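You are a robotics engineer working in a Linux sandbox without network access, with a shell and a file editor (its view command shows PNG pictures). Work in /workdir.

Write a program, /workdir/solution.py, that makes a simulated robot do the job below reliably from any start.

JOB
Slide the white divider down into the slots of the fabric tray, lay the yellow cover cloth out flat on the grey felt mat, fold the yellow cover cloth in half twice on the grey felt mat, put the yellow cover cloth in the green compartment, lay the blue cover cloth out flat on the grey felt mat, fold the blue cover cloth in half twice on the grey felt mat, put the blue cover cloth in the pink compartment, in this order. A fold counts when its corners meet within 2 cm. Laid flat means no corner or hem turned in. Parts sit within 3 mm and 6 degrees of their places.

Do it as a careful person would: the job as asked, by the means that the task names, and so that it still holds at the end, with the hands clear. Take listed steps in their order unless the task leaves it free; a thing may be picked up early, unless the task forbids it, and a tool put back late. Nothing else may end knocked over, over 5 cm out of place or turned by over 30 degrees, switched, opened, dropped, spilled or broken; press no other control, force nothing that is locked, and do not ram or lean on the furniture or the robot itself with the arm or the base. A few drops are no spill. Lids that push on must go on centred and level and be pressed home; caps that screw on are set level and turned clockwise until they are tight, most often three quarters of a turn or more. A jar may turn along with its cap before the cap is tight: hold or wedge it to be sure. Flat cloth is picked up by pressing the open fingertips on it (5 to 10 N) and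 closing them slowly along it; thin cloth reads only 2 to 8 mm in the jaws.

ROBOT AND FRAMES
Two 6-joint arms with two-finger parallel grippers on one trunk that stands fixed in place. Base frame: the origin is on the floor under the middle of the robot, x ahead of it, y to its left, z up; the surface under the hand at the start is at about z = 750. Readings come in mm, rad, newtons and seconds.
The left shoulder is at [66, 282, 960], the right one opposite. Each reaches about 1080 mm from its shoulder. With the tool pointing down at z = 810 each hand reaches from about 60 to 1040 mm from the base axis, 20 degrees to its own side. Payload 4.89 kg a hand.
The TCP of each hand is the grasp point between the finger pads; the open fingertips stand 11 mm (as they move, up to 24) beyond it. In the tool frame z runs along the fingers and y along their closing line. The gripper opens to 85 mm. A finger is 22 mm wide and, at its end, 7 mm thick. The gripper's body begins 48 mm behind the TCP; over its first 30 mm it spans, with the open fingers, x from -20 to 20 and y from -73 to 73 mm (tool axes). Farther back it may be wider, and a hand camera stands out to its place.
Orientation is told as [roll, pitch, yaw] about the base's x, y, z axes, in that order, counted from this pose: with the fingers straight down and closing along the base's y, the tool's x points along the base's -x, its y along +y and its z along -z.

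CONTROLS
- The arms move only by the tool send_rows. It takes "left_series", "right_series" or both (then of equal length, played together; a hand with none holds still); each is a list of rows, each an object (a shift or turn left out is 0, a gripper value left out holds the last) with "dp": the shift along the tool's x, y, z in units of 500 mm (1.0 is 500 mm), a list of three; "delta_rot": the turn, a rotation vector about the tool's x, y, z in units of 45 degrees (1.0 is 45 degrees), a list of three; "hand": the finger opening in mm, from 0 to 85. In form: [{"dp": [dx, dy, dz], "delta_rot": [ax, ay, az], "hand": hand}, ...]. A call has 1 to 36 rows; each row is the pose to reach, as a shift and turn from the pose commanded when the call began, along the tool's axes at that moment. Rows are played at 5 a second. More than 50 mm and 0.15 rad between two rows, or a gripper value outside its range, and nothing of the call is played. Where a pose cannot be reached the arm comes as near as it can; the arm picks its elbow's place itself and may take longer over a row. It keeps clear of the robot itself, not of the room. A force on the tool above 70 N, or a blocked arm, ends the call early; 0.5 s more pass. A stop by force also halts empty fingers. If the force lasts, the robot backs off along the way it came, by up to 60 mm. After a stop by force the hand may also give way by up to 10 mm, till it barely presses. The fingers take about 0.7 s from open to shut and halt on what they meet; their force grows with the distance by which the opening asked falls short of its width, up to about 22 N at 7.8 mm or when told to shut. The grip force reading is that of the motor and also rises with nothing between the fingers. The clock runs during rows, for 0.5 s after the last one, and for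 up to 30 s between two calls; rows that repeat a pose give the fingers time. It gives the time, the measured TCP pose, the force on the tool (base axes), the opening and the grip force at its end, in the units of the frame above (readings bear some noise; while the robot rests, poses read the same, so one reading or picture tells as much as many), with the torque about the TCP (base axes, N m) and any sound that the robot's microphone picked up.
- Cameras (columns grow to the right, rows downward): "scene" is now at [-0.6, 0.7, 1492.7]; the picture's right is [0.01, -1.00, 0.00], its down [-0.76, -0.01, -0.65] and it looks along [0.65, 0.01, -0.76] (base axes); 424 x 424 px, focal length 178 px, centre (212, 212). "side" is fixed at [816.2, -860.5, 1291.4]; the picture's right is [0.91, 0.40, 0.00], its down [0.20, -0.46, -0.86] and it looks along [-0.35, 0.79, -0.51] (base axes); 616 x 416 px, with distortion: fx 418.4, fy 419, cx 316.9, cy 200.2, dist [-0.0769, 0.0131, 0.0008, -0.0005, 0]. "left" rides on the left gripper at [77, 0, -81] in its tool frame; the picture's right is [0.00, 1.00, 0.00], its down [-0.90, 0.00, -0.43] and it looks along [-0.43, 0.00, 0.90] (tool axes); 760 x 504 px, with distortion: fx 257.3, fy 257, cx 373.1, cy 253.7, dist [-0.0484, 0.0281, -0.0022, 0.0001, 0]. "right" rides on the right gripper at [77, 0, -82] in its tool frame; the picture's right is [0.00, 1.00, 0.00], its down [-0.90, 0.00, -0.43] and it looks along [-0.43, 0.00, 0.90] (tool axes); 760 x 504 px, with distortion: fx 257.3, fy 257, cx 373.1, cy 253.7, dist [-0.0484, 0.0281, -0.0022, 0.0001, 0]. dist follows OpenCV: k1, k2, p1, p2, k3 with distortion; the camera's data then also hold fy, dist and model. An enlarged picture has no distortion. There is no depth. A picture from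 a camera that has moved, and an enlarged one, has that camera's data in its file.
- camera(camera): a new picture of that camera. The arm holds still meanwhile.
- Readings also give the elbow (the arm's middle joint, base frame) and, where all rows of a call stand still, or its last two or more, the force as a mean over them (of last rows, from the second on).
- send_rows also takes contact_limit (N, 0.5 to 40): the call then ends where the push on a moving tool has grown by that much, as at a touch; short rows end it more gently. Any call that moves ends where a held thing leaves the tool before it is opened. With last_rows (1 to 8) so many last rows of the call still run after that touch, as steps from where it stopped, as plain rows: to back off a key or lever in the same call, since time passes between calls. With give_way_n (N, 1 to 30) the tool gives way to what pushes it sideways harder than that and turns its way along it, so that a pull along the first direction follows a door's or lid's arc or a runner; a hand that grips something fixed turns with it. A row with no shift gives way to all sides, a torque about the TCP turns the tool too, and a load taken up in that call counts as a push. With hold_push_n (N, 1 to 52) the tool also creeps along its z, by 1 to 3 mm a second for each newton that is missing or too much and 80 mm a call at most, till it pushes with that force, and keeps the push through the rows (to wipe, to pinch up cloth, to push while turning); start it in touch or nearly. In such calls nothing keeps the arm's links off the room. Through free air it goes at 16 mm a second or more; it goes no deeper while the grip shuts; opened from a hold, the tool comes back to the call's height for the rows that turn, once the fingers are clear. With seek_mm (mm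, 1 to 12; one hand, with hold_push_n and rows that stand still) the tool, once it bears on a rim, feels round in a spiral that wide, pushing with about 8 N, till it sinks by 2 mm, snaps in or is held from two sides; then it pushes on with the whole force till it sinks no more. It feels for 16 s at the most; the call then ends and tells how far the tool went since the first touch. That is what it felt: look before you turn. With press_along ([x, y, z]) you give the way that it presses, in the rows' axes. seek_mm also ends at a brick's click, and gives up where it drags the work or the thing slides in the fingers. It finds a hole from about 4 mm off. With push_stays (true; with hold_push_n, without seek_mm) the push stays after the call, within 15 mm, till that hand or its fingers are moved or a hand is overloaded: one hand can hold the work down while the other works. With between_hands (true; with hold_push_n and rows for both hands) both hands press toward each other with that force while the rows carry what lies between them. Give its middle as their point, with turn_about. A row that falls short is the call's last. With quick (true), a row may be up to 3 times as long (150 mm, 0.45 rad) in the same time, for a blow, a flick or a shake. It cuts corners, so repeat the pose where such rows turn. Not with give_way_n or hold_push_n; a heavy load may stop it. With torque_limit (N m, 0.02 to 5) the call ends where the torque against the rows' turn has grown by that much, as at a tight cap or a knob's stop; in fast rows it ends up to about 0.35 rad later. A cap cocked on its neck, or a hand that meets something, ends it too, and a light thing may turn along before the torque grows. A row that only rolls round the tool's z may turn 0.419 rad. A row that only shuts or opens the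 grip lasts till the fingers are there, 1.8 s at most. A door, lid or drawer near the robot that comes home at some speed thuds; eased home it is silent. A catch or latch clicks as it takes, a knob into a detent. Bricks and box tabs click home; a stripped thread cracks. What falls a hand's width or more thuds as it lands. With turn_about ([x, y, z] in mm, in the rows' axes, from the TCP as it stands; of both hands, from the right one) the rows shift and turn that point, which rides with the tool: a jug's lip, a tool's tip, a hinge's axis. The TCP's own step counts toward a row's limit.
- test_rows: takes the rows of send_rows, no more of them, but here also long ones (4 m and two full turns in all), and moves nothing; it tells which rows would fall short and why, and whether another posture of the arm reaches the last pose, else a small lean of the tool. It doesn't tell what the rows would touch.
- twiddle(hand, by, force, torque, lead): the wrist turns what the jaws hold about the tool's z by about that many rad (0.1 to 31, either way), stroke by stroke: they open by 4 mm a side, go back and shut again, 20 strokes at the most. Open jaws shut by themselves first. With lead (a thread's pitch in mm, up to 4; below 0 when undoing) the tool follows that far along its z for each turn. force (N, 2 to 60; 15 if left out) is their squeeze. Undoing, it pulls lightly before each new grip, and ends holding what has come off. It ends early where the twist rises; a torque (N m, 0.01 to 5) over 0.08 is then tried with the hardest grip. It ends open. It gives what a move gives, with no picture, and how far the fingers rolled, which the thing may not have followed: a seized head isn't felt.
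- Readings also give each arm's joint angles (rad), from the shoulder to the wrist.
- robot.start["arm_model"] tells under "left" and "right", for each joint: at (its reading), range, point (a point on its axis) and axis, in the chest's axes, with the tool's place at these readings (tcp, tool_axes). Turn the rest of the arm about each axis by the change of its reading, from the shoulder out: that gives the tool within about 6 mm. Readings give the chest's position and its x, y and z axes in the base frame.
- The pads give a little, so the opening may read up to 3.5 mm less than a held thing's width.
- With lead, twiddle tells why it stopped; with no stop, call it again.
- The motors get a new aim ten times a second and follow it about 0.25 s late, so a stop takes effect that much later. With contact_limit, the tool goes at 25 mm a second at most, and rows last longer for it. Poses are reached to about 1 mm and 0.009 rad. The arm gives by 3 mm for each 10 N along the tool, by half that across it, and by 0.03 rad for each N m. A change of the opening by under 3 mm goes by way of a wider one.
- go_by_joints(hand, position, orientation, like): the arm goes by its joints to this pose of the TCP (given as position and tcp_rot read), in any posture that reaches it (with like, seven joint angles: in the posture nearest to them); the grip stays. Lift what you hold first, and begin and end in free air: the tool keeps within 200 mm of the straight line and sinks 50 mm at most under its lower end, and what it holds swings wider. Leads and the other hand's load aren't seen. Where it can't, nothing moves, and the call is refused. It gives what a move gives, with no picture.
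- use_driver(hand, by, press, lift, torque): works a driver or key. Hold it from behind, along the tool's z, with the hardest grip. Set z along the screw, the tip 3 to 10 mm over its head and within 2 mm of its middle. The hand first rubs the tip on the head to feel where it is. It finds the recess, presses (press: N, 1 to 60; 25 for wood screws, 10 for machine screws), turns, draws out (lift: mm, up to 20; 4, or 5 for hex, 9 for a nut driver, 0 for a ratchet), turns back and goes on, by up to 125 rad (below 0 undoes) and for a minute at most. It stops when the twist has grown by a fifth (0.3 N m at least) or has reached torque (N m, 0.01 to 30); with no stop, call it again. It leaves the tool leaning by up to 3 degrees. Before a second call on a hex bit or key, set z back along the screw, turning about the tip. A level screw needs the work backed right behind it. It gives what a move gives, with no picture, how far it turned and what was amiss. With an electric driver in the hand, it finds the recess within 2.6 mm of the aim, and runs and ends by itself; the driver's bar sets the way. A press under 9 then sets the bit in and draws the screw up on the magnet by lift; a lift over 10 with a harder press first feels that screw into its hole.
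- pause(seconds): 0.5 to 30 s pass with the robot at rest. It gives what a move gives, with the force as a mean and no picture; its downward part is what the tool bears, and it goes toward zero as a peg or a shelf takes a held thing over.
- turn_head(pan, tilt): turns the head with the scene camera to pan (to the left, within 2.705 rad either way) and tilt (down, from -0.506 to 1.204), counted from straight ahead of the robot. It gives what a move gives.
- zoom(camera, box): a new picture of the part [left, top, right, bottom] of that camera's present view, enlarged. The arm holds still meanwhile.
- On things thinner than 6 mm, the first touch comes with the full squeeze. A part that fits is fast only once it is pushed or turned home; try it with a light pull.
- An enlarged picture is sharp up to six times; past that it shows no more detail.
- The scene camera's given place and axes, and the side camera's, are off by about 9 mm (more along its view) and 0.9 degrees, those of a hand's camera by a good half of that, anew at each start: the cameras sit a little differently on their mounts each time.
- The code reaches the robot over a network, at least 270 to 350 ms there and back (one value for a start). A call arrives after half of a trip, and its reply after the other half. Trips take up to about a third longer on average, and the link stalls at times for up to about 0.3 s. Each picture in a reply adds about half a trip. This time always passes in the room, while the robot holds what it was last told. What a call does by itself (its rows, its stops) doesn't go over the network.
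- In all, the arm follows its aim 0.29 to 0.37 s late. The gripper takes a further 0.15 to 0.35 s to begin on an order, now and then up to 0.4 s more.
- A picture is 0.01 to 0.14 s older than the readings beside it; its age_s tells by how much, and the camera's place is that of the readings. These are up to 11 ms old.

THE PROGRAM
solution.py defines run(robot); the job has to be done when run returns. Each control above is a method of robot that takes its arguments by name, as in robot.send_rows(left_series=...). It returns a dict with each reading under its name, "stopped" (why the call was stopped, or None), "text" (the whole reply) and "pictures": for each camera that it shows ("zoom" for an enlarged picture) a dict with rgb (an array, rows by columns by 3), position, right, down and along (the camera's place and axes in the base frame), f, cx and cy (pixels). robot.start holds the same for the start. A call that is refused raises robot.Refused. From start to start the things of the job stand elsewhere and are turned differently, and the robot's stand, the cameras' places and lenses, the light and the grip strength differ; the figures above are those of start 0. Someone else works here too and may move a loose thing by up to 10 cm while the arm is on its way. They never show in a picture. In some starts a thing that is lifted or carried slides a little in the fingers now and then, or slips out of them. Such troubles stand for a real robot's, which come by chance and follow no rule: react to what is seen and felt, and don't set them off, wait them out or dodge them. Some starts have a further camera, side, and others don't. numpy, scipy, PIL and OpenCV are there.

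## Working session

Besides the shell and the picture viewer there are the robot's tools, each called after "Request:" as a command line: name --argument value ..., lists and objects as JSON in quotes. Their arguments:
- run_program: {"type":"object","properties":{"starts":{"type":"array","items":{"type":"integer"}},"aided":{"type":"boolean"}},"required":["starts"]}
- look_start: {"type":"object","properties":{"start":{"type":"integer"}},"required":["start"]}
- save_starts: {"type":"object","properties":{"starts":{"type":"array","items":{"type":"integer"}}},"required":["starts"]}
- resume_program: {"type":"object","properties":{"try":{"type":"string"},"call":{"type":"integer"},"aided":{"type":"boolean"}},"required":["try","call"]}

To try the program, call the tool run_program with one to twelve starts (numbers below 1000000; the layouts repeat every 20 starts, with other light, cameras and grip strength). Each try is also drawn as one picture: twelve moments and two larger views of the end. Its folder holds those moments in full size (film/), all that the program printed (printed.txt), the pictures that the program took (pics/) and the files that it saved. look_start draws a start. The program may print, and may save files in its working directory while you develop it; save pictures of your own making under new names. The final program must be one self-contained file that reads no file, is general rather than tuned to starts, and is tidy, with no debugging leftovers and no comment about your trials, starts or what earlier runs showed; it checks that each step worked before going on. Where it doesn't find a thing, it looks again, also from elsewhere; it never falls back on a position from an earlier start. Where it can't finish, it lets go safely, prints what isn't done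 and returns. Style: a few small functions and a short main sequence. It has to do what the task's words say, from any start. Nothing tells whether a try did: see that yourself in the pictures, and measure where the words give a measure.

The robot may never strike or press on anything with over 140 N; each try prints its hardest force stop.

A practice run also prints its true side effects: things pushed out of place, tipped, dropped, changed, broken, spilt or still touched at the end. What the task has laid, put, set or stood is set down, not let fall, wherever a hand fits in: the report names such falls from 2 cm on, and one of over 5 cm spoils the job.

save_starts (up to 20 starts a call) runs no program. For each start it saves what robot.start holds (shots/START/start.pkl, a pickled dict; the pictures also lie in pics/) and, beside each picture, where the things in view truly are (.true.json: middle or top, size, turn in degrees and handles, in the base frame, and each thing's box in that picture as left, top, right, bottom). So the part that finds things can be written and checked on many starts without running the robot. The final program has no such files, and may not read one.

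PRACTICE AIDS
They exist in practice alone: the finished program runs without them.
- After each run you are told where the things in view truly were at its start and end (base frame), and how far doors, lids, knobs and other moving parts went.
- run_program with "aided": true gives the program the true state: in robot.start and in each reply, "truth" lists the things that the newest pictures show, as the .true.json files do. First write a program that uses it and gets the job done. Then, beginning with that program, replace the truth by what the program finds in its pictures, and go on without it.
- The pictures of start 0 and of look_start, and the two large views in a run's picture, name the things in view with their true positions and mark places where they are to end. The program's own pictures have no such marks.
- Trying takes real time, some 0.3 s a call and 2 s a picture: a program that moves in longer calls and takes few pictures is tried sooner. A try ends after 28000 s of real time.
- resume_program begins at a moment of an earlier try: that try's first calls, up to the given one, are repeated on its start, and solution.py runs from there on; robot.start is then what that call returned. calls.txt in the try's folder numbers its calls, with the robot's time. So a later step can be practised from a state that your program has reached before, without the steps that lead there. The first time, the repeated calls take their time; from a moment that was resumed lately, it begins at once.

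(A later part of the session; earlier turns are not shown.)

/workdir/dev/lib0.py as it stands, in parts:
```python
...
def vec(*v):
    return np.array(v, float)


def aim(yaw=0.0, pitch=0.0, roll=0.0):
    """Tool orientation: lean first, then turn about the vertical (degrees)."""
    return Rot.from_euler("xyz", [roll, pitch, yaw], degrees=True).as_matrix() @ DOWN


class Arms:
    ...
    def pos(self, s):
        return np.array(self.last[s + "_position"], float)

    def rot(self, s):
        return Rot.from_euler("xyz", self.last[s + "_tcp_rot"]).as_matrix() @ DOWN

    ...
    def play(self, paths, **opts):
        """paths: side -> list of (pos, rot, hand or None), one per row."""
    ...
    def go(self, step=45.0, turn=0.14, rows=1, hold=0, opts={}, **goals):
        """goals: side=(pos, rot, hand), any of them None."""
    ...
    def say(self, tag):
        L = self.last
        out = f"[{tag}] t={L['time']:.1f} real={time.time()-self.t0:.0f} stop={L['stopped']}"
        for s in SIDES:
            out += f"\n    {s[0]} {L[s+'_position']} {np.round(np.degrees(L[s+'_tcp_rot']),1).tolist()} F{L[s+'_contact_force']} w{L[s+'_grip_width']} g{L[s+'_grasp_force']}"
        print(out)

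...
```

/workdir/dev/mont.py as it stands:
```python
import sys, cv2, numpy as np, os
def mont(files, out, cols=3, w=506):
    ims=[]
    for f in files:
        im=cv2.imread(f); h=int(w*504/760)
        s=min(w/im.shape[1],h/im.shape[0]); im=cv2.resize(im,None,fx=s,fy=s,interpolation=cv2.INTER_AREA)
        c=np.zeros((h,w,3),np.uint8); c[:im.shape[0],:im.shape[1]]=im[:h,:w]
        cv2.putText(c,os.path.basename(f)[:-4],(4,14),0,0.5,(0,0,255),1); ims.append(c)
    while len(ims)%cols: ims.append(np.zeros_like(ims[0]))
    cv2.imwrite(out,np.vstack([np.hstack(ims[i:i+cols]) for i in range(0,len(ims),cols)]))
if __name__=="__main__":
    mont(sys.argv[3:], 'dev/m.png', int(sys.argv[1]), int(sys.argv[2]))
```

View /workdir/dev/m.png

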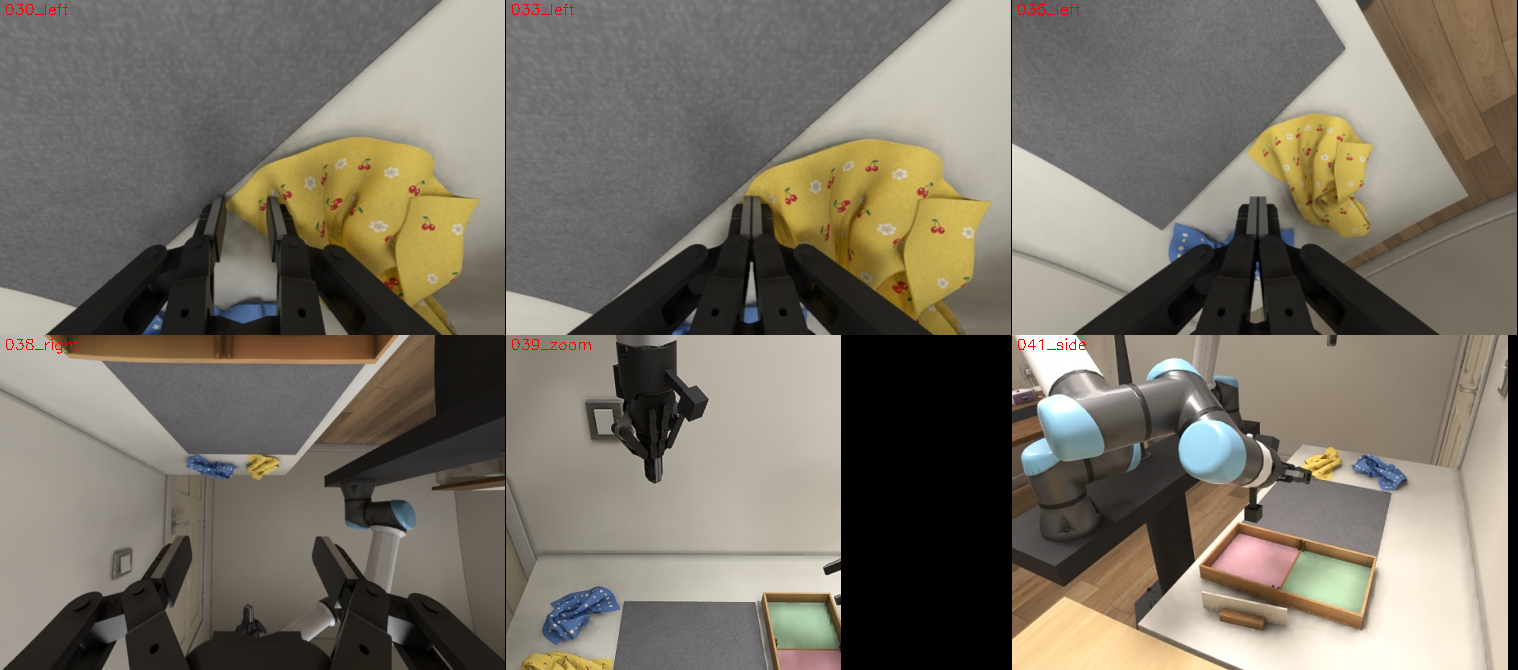

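```bash
cd /workdir && cat >> dev/lib0.py <<'EOF'


def corners(r, name):
    for t in r.get("truth") or []:
        if t["name"].startswith(name):
            c = np.array(t["own_corners"])
            print("   TRUTH", name, c.astype(int).tolist(), t["lies_open"], "top", t["top_z"], "c", t["centre"],
                  "sides", np.round(np.linalg.norm(c - np.roll(c, -1, 0), axis=1)).tolist())
            return c


def start_no():
    import os
    return int(os.getcwd().rsplit("start", 1)[1].split("_")[0])


def tip(w):
    return float(np.interp(w, [0, 10, 25, 40, 60, 85], [24.2, 24.4, 23.8, 22.4, 18.7, 10.7]))


def pinch(a, s, xy, yaw, w=30, z=750, push=7, dw=5):
    a.go(**{s: ((xy[0], xy[1], z + tip(w) + 30), aim(yaw), w)})
    a.go(**{s: ((xy[0], xy[1], z + tip(w) + 2), aim(yaw), w)}, step=15)
    p, r = a.pos(s), a.rot(s)
    ws = [w] * 4 + list(np.arange(w - dw, 0, -dw)) + [0, 0]
    a.play({s: [(p, r, x) for x in ws]}, hold_push_n=push)
    a.say("pinch")
EOF
cat > dev/exp.py <<'EOF'

def run(robot):
    a = Arms(robot)
    k = start_no()
    name, xy, yaw, w = [("blue", (803, 370), 90, 30), ("blue", (803, 368), 0, 30), ("blue", (803, 374), 90, 50), ("yellow", (588, 197), 90, 36)][k]
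    a.go(right=((600, -300, 1000), aim(90, 60), 85), left=((xy[0], xy[1], 860), aim(yaw), w))
    pinch(a, "left", xy, yaw, w)
    corners(robot.camera(camera="left"), name)
    a.go(left=((xy[0], xy[1], 900), None), step=25)
    a.say("lift")
    corners(robot.camera(camera="left"), name)
    a.go(left=((600, 50, 1230), None), step=30)
    a.say("hang")
    corners(robot.camera(camera="right"), name)
    corners(robot.zoom(camera="scene", box=[130, 60, 290, 220]), name)
    a.last = robot.pause(seconds=2)
    corners(robot.camera(camera="right"), name)
    a.say("end")
EOF
cat dev/lib0.py dev/exp.py > solution.py
```

```text
(no output)
```

Request:
run_program --starts '[0,1,2,3]' --aided true

```text
start 0: the program ran to its end; ended at 23 s after 12 calls; force stops 0; side effects: star cloth is still touched; picture: runs/004_start0/film.png
truly, at the start (base frame, mm): white divider middle [593.0, -469.0, 779.0], turned 9.0 degrees; yellow cover cloth middle [556.0, 307.0, 767.0], its own corners [[517.0, 301.0, 752.0], [540.0, 397.0, 751.0], [505.0, 247.0, 774.0], [600.0, 181.0, 751.0]], 27% lying open; grey felt mat top [625.0, -15.0, 754.0], turned -90.0 degrees; green compartment top [723.0, -315.0, 757.0], turned -90.0 degrees; blue cover cloth middle [750.0, 308.0, 766.0], its own corners [[645.0, 335.0, 751.0], [712.0, 268.0, 751.0], [785.0, 182.0, 751.0], [804.0, 389.0, 751.0]], 35% lying open; pink compartment top [544.0, -315.0, 757.0], turned -90.0 degrees; fabric tray middle [633.0, -315.0, 770.0], turned -90.0 degrees; slotted stand middle [593.0, -469.0, 760.0], turned -81.0 degrees; light switch rocker middle [1036.0, 200.0, 1143.0], turned to 7.0 degrees (shut -7.0, open 7.0)
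truly, at the end (base frame, mm): white divider middle [593.0, -469.0, 779.0], turned 9.0 degrees; yellow cover cloth middle [556.0, 307.0, 767.0], its own corners [[517.0, 301.0, 752.0], [540.0, 397.0, 751.0], [505.0, 247.0, 774.0], [600.0, 181.0, 751.0]], 27% lying open; grey felt mat top [625.0, -15.0, 754.0], turned -90.0 degrees; green compartment top [723.0, -315.0, 757.0], turned -90.0 degrees; blue cover cloth middle [598.0, 33.0, 1054.0], its own corners [[583.0, 69.0, 982.0], [601.0, 21.0, 885.0], [635.0, -9.0, 993.0], [607.0, 64.0, 1193.0]], 14% lying open; pink compartment top [544.0, -315.0, 757.0], turned -90.0 degrees; fabric tray middle [633.0, -315.0, 770.0], turned -90.0 degrees; slotted stand middle [593.0, -469.0, 760.0], turned -81.0 degrees
truly, parts that move: light switch rocker turns from -7 (shut) to 7 (open) degrees: 7 at the start, 7 to 7 on the way, 7 at the end; door lever turns from 0 (shut) to 40 (open) degrees: -0 at the start, -0 to -0 on the way, -0 at the end
[pinch] t=11.2 real=24 stop=None
    l [803.5, 369.1, 775.7] [-0.1, 0.2, 89.7] F[-0.6, 0.8, 6.3] w1.9 g21.6
    r [599.5, -300.1, 999.8] [0.2, 60.0, 90.1] F[-0.5, -0.7, 0.6] w84.9 g0.1
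   TRUTH blue [[645, 335, 751], [712, 268, 751], [785, 182, 751], [804, 392, 751]] 0.33 top 804.0 c [750.0, 309.0, 767.0] sides [95.0, 113.0, 211.0, 169.0]
[lift] t=13.8 real=37 stop=None
    l [802.9, 368.4, 897.3] [0.0, 0.2, 89.8] F[0.3, -0.5, 0.0] w1.9 g21.7
    r [599.7, -300.0, 999.7] [0.2, 60.0, 90.1] F[0.9, 0.4, -0.3] w84.9 g0.1
   TRUTH blue [[647, 342, 752], [712, 268, 751], [844, 201, 751], [811, 379, 860]] 0.34 top 885.0 c [756.0, 321.0, 785.0] sides [98.0, 148.0, 211.0, 200.0]
[hang] t=18.8 real=57 stop=None
    l [599.5, 53.5, 1230.9] [0.0, 0.1, 89.8] F[0.6, -0.7, 0.2] w1.9 g21.8
    r [599.7, -300.1, 999.7] [0.2, 60.0, 90.1] F[-0.1, -0.1, -0.3] w84.9 g0.0
   TRUTH blue [[587, 72, 983], [606, 29, 885], [640, -4, 992], [607, 64, 1193]] 0.14 top 1216.0 c [598.0, 37.0, 1054.0] sides [109.0, 117.0, 215.0, 211.0]
   TRUTH blue [[587, 69, 983], [596, 7, 886], [627, -15, 995], [607, 64, 1193]] 0.14 top 1216.0 c [596.0, 30.0, 1054.0] sides [115.0, 115.0, 214.0, 211.0]
   TRUTH blue [[588, 71, 983], [602, 14, 886], [632, -10, 994], [607, 64, 1193]] 0.14 top 1216.0 c [599.0, 32.0, 1054.0] sides [113.0, 115.0, 214.0, 211.0]
[end] t=22.7 real=72 stop=None
    l [599.7, 53.6, 1230.8] [0.0, 0.2, 89.7] F[0.8, -0.3, -0.1] w1.9 g21.4
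    r [599.7, -300.1, 999.7] [0.2, 60.0, 90.1] F[0.4, 0.5, 0.0] w84.9 g0.0

start 1: the program ran to its end; ended at 23 s after 12 calls; force stops 0; side effects: star cloth is still touched; picture: runs/004_start1/film.png
truly, at the start (base frame, mm): white divider middle [688.0, -492.0, 779.0], turned -10.0 degrees; yellow cover cloth middle [556.0, 307.0, 767.0], its own corners [[517.0, 301.0, 752.0], [539.0, 397.0, 751.0], [505.0, 247.0, 774.0], [600.0, 182.0, 751.0]], 27% lying open; grey felt mat top [625.0, -15.0, 754.0], turned -90.0 degrees; green compartment top [723.0, -315.0, 757.0], turned -90.0 degrees; blue cover cloth middle [750.0, 308.0, 766.0], its own corners [[645.0, 336.0, 751.0], [712.0, 268.0, 751.0], [785.0, 183.0, 751.0], [804.0, 389.0, 751.0]], 35% lying open; pink compartment top [544.0, -315.0, 757.0], turned -90.0 degrees; fabric tray middle [633.0, -315.0, 770.0], turned -90.0 degrees; slotted stand middle [688.0, -492.0, 760.0], turned -100.0 degrees
truly, at the end (base frame, mm): white divider middle [688.0, -492.0, 779.0], turned -10.0 degrees; yellow cover cloth middle [556.0, 307.0, 767.0], its own corners [[517.0, 301.0, 752.0], [539.0, 397.0, 751.0], [505.0, 247.0, 774.0], [600.0, 182.0, 751.0]], 27% lying open; grey felt mat top [625.0, -15.0, 754.0], turned -90.0 degrees; green compartment top [723.0, -315.0, 757.0], turned -90.0 degrees; blue cover cloth middle [599.0, 49.0, 1029.0], its own corners [[570.0, 112.0, 973.0], [599.0, 45.0, 853.0], [623.0, -5.0, 979.0], [600.0, 56.0, 1199.0]], 14% lying open; pink compartment top [544.0, -315.0, 757.0], turned -90.0 degrees; fabric tray middle [633.0, -315.0, 770.0], turned -90.0 degrees; slotted stand middle [688.0, -492.0, 760.0], turned -100.0 degrees
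truly, parts that move: light switch rocker turns from -7 (shut) to 7 (open) degrees: 7 at the start, 7 to 7 on the way, 7 at the end; door lever turns from 0 (shut) to 40 (open) degrees: -0 at the start, -0 to -0 on the way, -0 at the end
[pinch] t=11.1 real=23 stop=None
    l [803.7, 367.6, 775.4] [0.2, 0.0, 0.0] F[-1.4, -0.7, 7.7] w2.4 g20.3
    r [600.1, -300.2, 1000.6] [-0.2, 60.0, 89.8] F[0.3, -0.2, 0.5] w85.2 g0.1
   TRUTH blue [[645, 335, 751], [712, 268, 751], [785, 183, 751], [806, 375, 750]] 0.35 top 802.0 c [750.0, 310.0, 766.0] sides [95.0, 112.0, 193.0, 166.0]
[lift] t=13.7 real=35 stop=None
    l [801.9, 368.8, 896.3] [0.1, 0.1, 0.0] F[0.5, -0.1, 0.2] w2.4 g20.6
    r [600.3, -300.2, 1000.5] [-0.2, 60.0, 89.9] F[0.7, -0.6, 0.8] w85.2 g0.1
   TRUTH blue [[645, 335, 751], [712, 268, 751], [839, 199, 751], [803, 374, 865]] 0.36 top 880.0 c [756.0, 325.0, 776.0] sides [95.0, 145.0, 212.0, 199.0]
[hang] t=18.6 real=52 stop=None
    l [598.7, 50.3, 1229.9] [0.2, 0.2, 0.0] F[0.7, -0.2, -1.3] w2.4 g21.0
    r [600.3, -300.2, 1000.5] [-0.2, 60.0, 89.9] F[-0.2, 1.1, -0.1] w85.2 g0.0
   TRUTH blue [[574, 127, 977], [617, 45, 854], [617, 12, 976], [600, 56, 1199]] 0.14 top 1214.0 c [603.0, 55.0, 1029.0] sides [154.0, 126.0, 228.0, 235.0]
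   TRUTH blue [[567, 99, 970], [593, 46, 853], [622, -20, 982], [600, 56, 1199]] 0.14 top 1214.0 c [597.0, 44.0, 1029.0] sides [131.0, 148.0, 231.0, 235.0]
   TRUTH blue [[565, 115, 974], [601, 52, 853], [615, -3, 979], [600, 56, 1199]] 0.14 top 1214.0 c [599.0, 50.0, 1029.0] sides [141.0, 138.0, 228.0, 235.0]
[end] t=22.4 real=66 stop=None
    l [598.7, 50.4, 1230.1] [0.2, 0.1, 0.0] F[-0.4, 0.3, -0.2] w2.4 g21.0
    r [600.3, -300.1, 1000.5] [-0.2, 60.0, 89.9] F[0.0, -0.2, 0.4] w85.2 g0.0

start 2: the program ran to its end; ended at 30 s after 12 calls; force stops 0; side effects: star cloth is still touched; picture: runs/004_start2/film.png
truly, at the start (base frame, mm): white divider middle [615.0, -475.0, 779.0], turned -13.0 degrees; yellow cover cloth middle [556.0, 307.0, 767.0], its own corners [[517.0, 301.0, 752.0], [540.0, 397.0, 751.0], [505.0, 247.0, 774.0], [600.0, 181.0, 751.0]], 27% lying open; grey felt mat top [625.0, -15.0, 754.0], turned -90.0 degrees; green compartment top [723.0, -315.0, 757.0], turned -90.0 degrees; blue cover cloth middle [750.0, 308.0, 766.0], its own corners [[645.0, 335.0, 751.0], [712.0, 268.0, 751.0], [785.0, 182.0, 751.0], [804.0, 389.0, 751.0]], 35% lying open; pink compartment top [544.0, -315.0, 757.0], turned -90.0 degrees; fabric tray middle [633.0, -315.0, 770.0], turned -90.0 degrees; slotted stand middle [615.0, -475.0, 760.0], turned -103.0 degrees; light switch rocker middle [1036.0, 200.0, 1143.0], turned to 7.0 degrees (shut -7.0, open 7.0)
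truly, at the end (base frame, mm): white divider middle [615.0, -475.0, 779.0], turned -13.0 degrees; yellow cover cloth middle [556.0, 307.0, 767.0], its own corners [[517.0, 301.0, 752.0], [540.0, 397.0, 751.0], [505.0, 247.0, 774.0], [600.0, 181.0, 751.0]], 27% lying open; grey felt mat top [625.0, -15.0, 754.0], turned -90.0 degrees; green compartment top [723.0, -315.0, 757.0], turned -90.0 degrees; blue cover cloth middle [597.0, 32.0, 1040.0], its own corners [[583.0, 78.0, 980.0], [601.0, 14.0, 870.0], [627.0, -9.0, 972.0], [603.0, 60.0, 1191.0]], 15% lying open; pink compartment top [544.0, -315.0, 757.0], turned -90.0 degrees; fabric tray middle [633.0, -315.0, 770.0], turned -90.0 degrees; slotted stand middle [615.0, -475.0, 760.0], turned -103.0 degrees
truly, parts that move: light switch rocker turns from -7 (shut) to 7 (open) degrees: 7 at the start, 7 to 7 on the way, 7 at the end
[pinch] t=17.2 real=47 stop=None
    l [803.5, 375.3, 775.3] [0.0, 0.3, 90.0] F[0.3, -0.5, 6.3] w3.7 g2.7
    r [599.6, -299.8, 999.8] [-0.3, 60.1, 89.7] F[0.0, 0.1, -0.1] w85.1 g0.1
   TRUTH blue [[645, 335, 751], [712, 268, 751], [785, 182, 751], [807, 392, 751]] 0.33 top 802.0 c [750.0, 309.0, 766.0] sides [95.0, 113.0, 211.0, 172.0]
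[lift] t=19.8 real=58 stop=None
    l [803.1, 374.2, 895.9] [0.2, 0.3, 90.0] F[-0.1, 0.3, -0.8] w2.1 g21.4
    r [599.7, -299.7, 999.7] [-0.2, 60.1, 89.7] F[-0.5, -0.3, 0.4] w85.1 g0.0
   TRUTH blue [[645, 339, 751], [712, 268, 751], [834, 196, 754], [810, 384, 858]] 0.36 top 879.0 c [756.0, 321.0, 780.0] sides [98.0, 142.0, 216.0, 202.0]
[hang] t=24.9 real=75 stop=None
    l [597.9, 49.4, 1228.8] [0.2, 0.3, 90.0] F[-0.1, -0.4, 0.0] w2.1 g21.7
    r [599.8, -299.6, 999.6] [-0.2, 60.1, 89.7] F[-0.5, 0.2, 0.5] w85.1 g0.1
   TRUTH blue [[584, 85, 982], [629, 17, 873], [655, 13, 970], [603, 60, 1191]] 0.15 top 1212.0 c [603.0, 36.0, 1040.0] sides [136.0, 101.0, 232.0, 211.0]
   TRUTH blue [[574, 65, 978], [575, 12, 870], [617, -25, 976], [603, 60, 1191]] 0.14 top 1212.0 c [591.0, 25.0, 1040.0] sides [120.0, 120.0, 232.0, 215.0]
   TRUTH blue [[580, 73, 979], [598, 9, 870], [625, -12, 973], [603, 60, 1191]] 0.14 top 1212.0 c [595.0, 29.0, 1040.0] sides [128.0, 109.0, 231.0, 214.0]
[end] t=28.9 real=87 stop=None
    l [597.9, 49.5, 1229.0] [0.2, 0.3, 90.0] F[-1.5, -0.6, -0.1] w2.1 g20.8
    r [599.7, -299.7, 999.7] [-0.2, 60.1, 89.7] F[-0.4, 0.2, 0.5] w85.1 g0.1

start 3: the program ran to its end; ended at 31 s after 12 calls; force stops 0; side effects: cherry cloth is still touched; picture: runs/004_start3/film.png
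truly, at the start (base frame, mm): white divider middle [711.0, -483.0, 779.0], turned 28.0 degrees; yellow cover cloth middle [556.0, 307.0, 767.0], its own corners [[517.0, 301.0, 752.0], [540.0, 397.0, 751.0], [505.0, 247.0, 774.0], [600.0, 181.0, 751.0]], 27% lying open; grey felt mat top [625.0, -15.0, 754.0], turned -90.0 degrees; green compartment top [723.0, -315.0, 757.0], turned -90.0 degrees; blue cover cloth middle [750.0, 308.0, 766.0], its own corners [[645.0, 335.0, 751.0], [712.0, 268.0, 751.0], [785.0, 182.0, 751.0], [804.0, 389.0, 751.0]], 35% lying open; pink compartment top [544.0, -315.0, 757.0], turned -90.0 degrees; fabric tray middle [633.0, -315.0, 770.0], turned -90.0 degrees; slotted stand middle [711.0, -483.0, 760.0], turned -62.0 degrees; light switch rocker middle [1036.0, 200.0, 1143.0], turned to 7.0 degrees (shut -7.0, open 7.0)
truly, at the end (base frame, mm): white divider middle [711.0, -483.0, 779.0], turned 28.0 degrees; yellow cover cloth middle [601.0, 68.0, 1036.0], its own corners [[635.0, 28.0, 982.0], [557.0, 97.0, 865.0], [600.0, -5.0, 966.0], [600.0, 35.0, 1207.0]], 15% lying open; grey felt mat top [625.0, -15.0, 754.0], turned -90.0 degrees; green compartment top [723.0, -315.0, 757.0], turned -90.0 degrees; blue cover cloth middle [750.0, 308.0, 766.0], its own corners [[645.0, 335.0, 751.0], [712.0, 268.0, 751.0], [785.0, 182.0, 751.0], [804.0, 389.0, 751.0]], 35% lying open; pink compartment top [544.0, -315.0, 757.0], turned -90.0 degrees; fabric tray middle [633.0, -315.0, 770.0], turned -90.0 degrees; slotted stand middle [711.0, -483.0, 760.0], turned -62.0 degrees
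truly, parts that move: light switch rocker turns from -7 (shut) to 7 (open) degrees: 7 at the start, 7 to 7 on the way, 7 at the end
[pinch] t=20.8 real=60 stop=None
    l [588.8, 196.8, 776.2] [0.0, 0.1, 90.0] F[-1.4, 0.5, 5.2] w2.6 g11.3
    r [600.0, -300.1, 1000.1] [0.2, 59.9, 90.1] F[0.3, -1.0, -0.8] w85.2 g0.1
   TRUTH yellow [[517, 300, 753], [540, 397, 751], [509, 239, 770], [589, 183, 752]] 0.27 top 800.0 c [558.0, 305.0, 766.0] sides [100.0, 162.0, 99.0, 137.0]
[lift] t=23.1 real=71 stop=None
    l [588.0, 199.4, 896.8] [-0.1, 0.1, 90.0] F[0.3, 0.0, -0.2] w2.6 g10.9
    r [600.2, -300.0, 999.9] [0.3, 59.9, 90.1] F[-0.5, 0.9, -0.4] w85.2 g0.2
   TRUTH yellow [[518, 300, 755], [543, 400, 751], [518, 213, 757], [588, 185, 872]] 0.25 top 885.0 c [561.0, 292.0, 782.0] sides [103.0, 189.0, 138.0, 178.0]
[hang] t=27.0 real=86 stop=None
    l [599.6, 49.6, 1231.7] [-0.1, 0.1, 90.0] F[-0.7, -0.4, 0.3] w2.6 g11.9
    r [600.2, -300.0, 1000.0] [0.3, 59.9, 90.1] F[-0.2, 0.2, 0.2] w85.2 g0.1
   TRUTH yellow [[650, 51, 981], [543, 77, 865], [619, 12, 963], [600, 35, 1207]] 0.15 top 1219.0 c [597.0, 71.0, 1036.0] sides [160.0, 140.0, 246.0, 232.0]
   TRUTH yellow [[638, 31, 982], [550, 93, 865], [613, -10, 967], [600, 35, 1207]] 0.16 top 1219.0 c [599.0, 68.0, 1036.0] sides [159.0, 158.0, 245.0, 228.0]
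   TRUTH yellow [[636, 29, 982], [555, 99, 865], [600, -3, 965], [600, 35, 1207]] 0.16 top 1219.0 c [600.0, 69.0, 1036.0] sides [159.0, 150.0, 245.0, 228.0]
[end] t=30.7 real=98 stop=None
    l [599.6, 49.7, 1231.8] [0.0, 0.1, 90.0] F[0.3, 1.1, 0.0] w2.6 g11.3
    r [600.1, -300.0, 1000.0] [0.3, 59.9, 90.1] F[0.1, -0.5, 0.1] w85.2 g0.2
```

```bash
cd /workdir; for i in 0 1 2 3; do stat -c '%w %y' runs/004_start$i/solution.py runs/004_start$i/printed.txt; done; python3 dev/mont.py 4 400 $(for i in 0 1 2 3; do ls runs/004_start$i/pics/0*.png | grep -v 000_ | sed -n '1,4p'; done)
```

```text
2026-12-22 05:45:37.545597812 +0000 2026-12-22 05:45:37.550507966 +0000
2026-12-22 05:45:38.047610701 +0000 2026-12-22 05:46:50.793600901 +0000
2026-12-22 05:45:36.425597764 +0000 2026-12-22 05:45:36.428502293 +0000
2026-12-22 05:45:36.912528139 +0000 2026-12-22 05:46:43.465600592 +0000
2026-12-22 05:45:38.237597841 +0000 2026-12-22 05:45:38.241809430 +0000
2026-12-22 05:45:38.729839009 +0000 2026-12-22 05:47:06.293601555 +0000
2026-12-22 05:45:34.985597704 +0000 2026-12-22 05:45:34.989900764 +0000
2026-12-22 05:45:35.507173504 +0000 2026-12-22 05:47:13.921601877 +0000
```

View /workdir/dev/m.png

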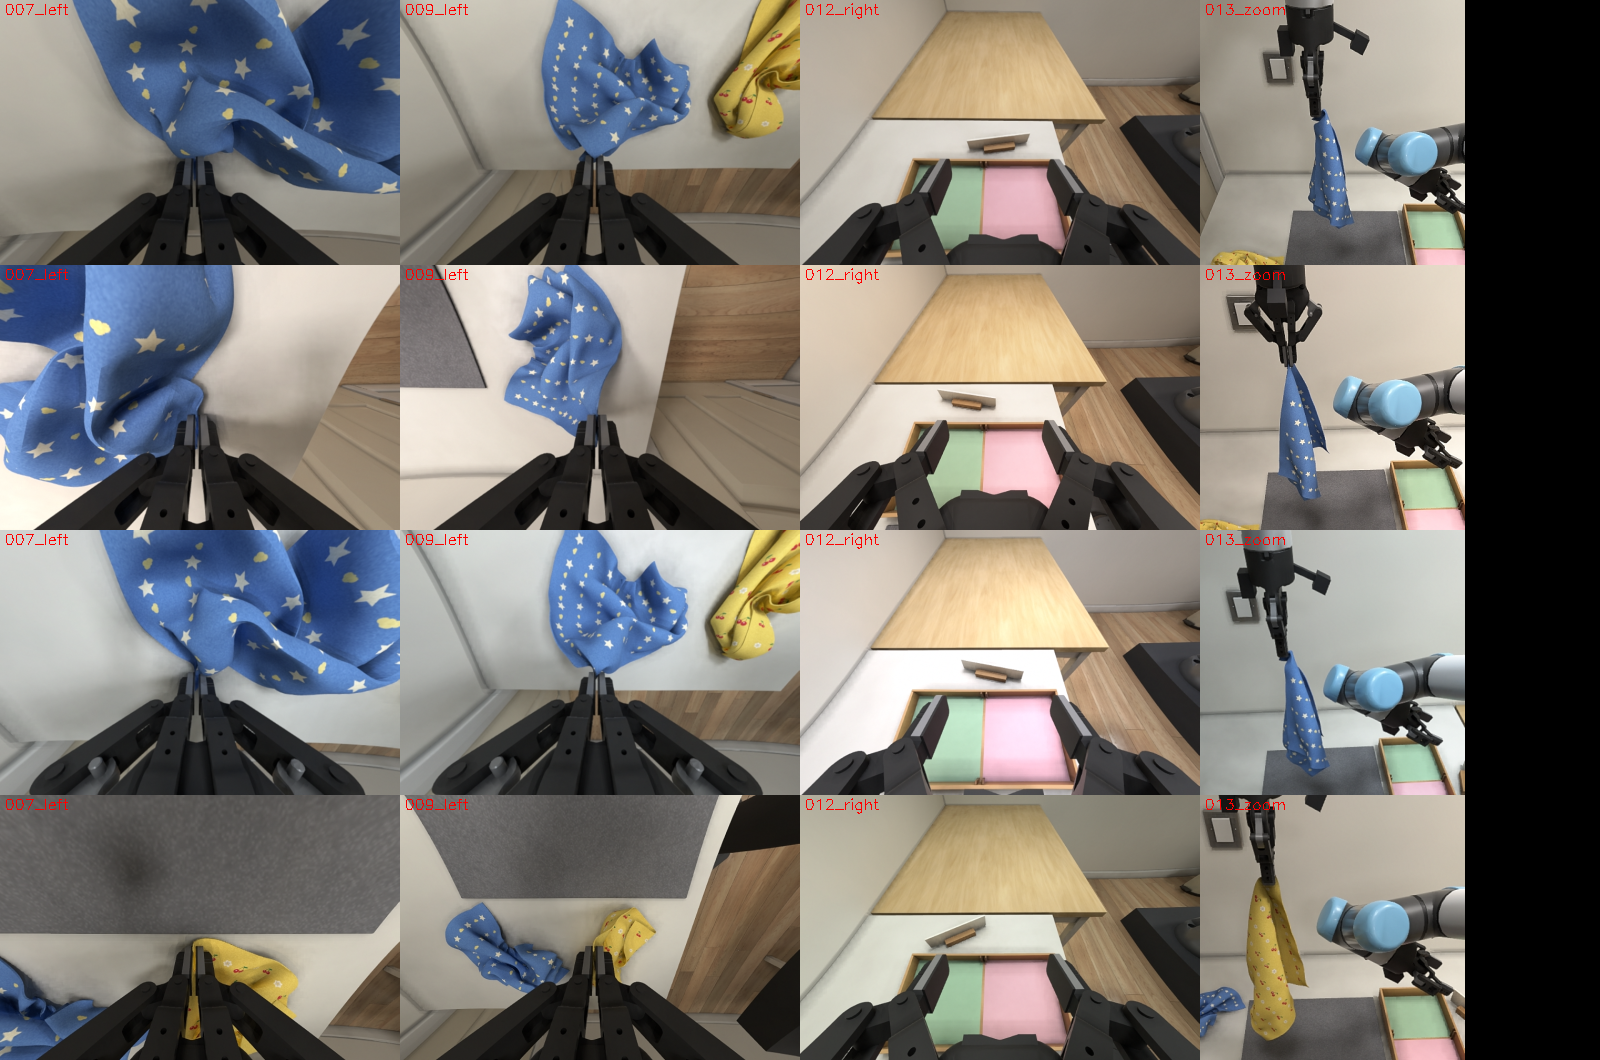

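```bash
cd /workdir && cat > dev/exp.py <<'EOF'

def run(robot):
    a = Arms(robot)
    k = start_no()
    name, xy, yaw, w = [("blue", (803, 372), 90, 30), ("blue", (803, 368), 0, 30), ("blue", (790, 200), 60, 30), ("yellow", (588, 197), 90, 36)][k % 4]
    a.go(right=((600, -280, 1050), aim(90, -65), 85), left=((xy[0], xy[1], 860), aim(yaw), w))
    pinch(a, "left", xy, yaw, w, dw=[5, 10, 15][k // 4])
    a.go(left=((xy[0], xy[1], 950), None), step=35)
    a.say("lift")
    y2 = [0, 90, -60][k // 4]
    a.go(left=((620, 0, 1190), aim(y2)), step=35, hold=8)
    a.say("hang")
    corners(robot.camera(camera="right"), name)
    corners(robot.zoom(camera="scene", box=[160, 110, 260, 230]), name)
    a.go(right=((660, -330, 1000), aim(0, 0), 85), left=((620, -150, 1130), None), step=30, hold=5)
    path = [(vec(620, -150 + 310 * t, 1130 - (1130 - 790) * min(1, t * 1.15)), a.rot("left"), None) for t in np.linspace(0, 1, 20)[1:]]
    a.play({"left": path})
    a.say("laid")
    a.go(right=((660, -90, 960), aim(0, 25), 85))
    corners(robot.camera(camera="right"), name)
    a.say("end")
EOF
cat dev/lib0.py dev/exp.py > solution.py
```

```text
(no output)
```

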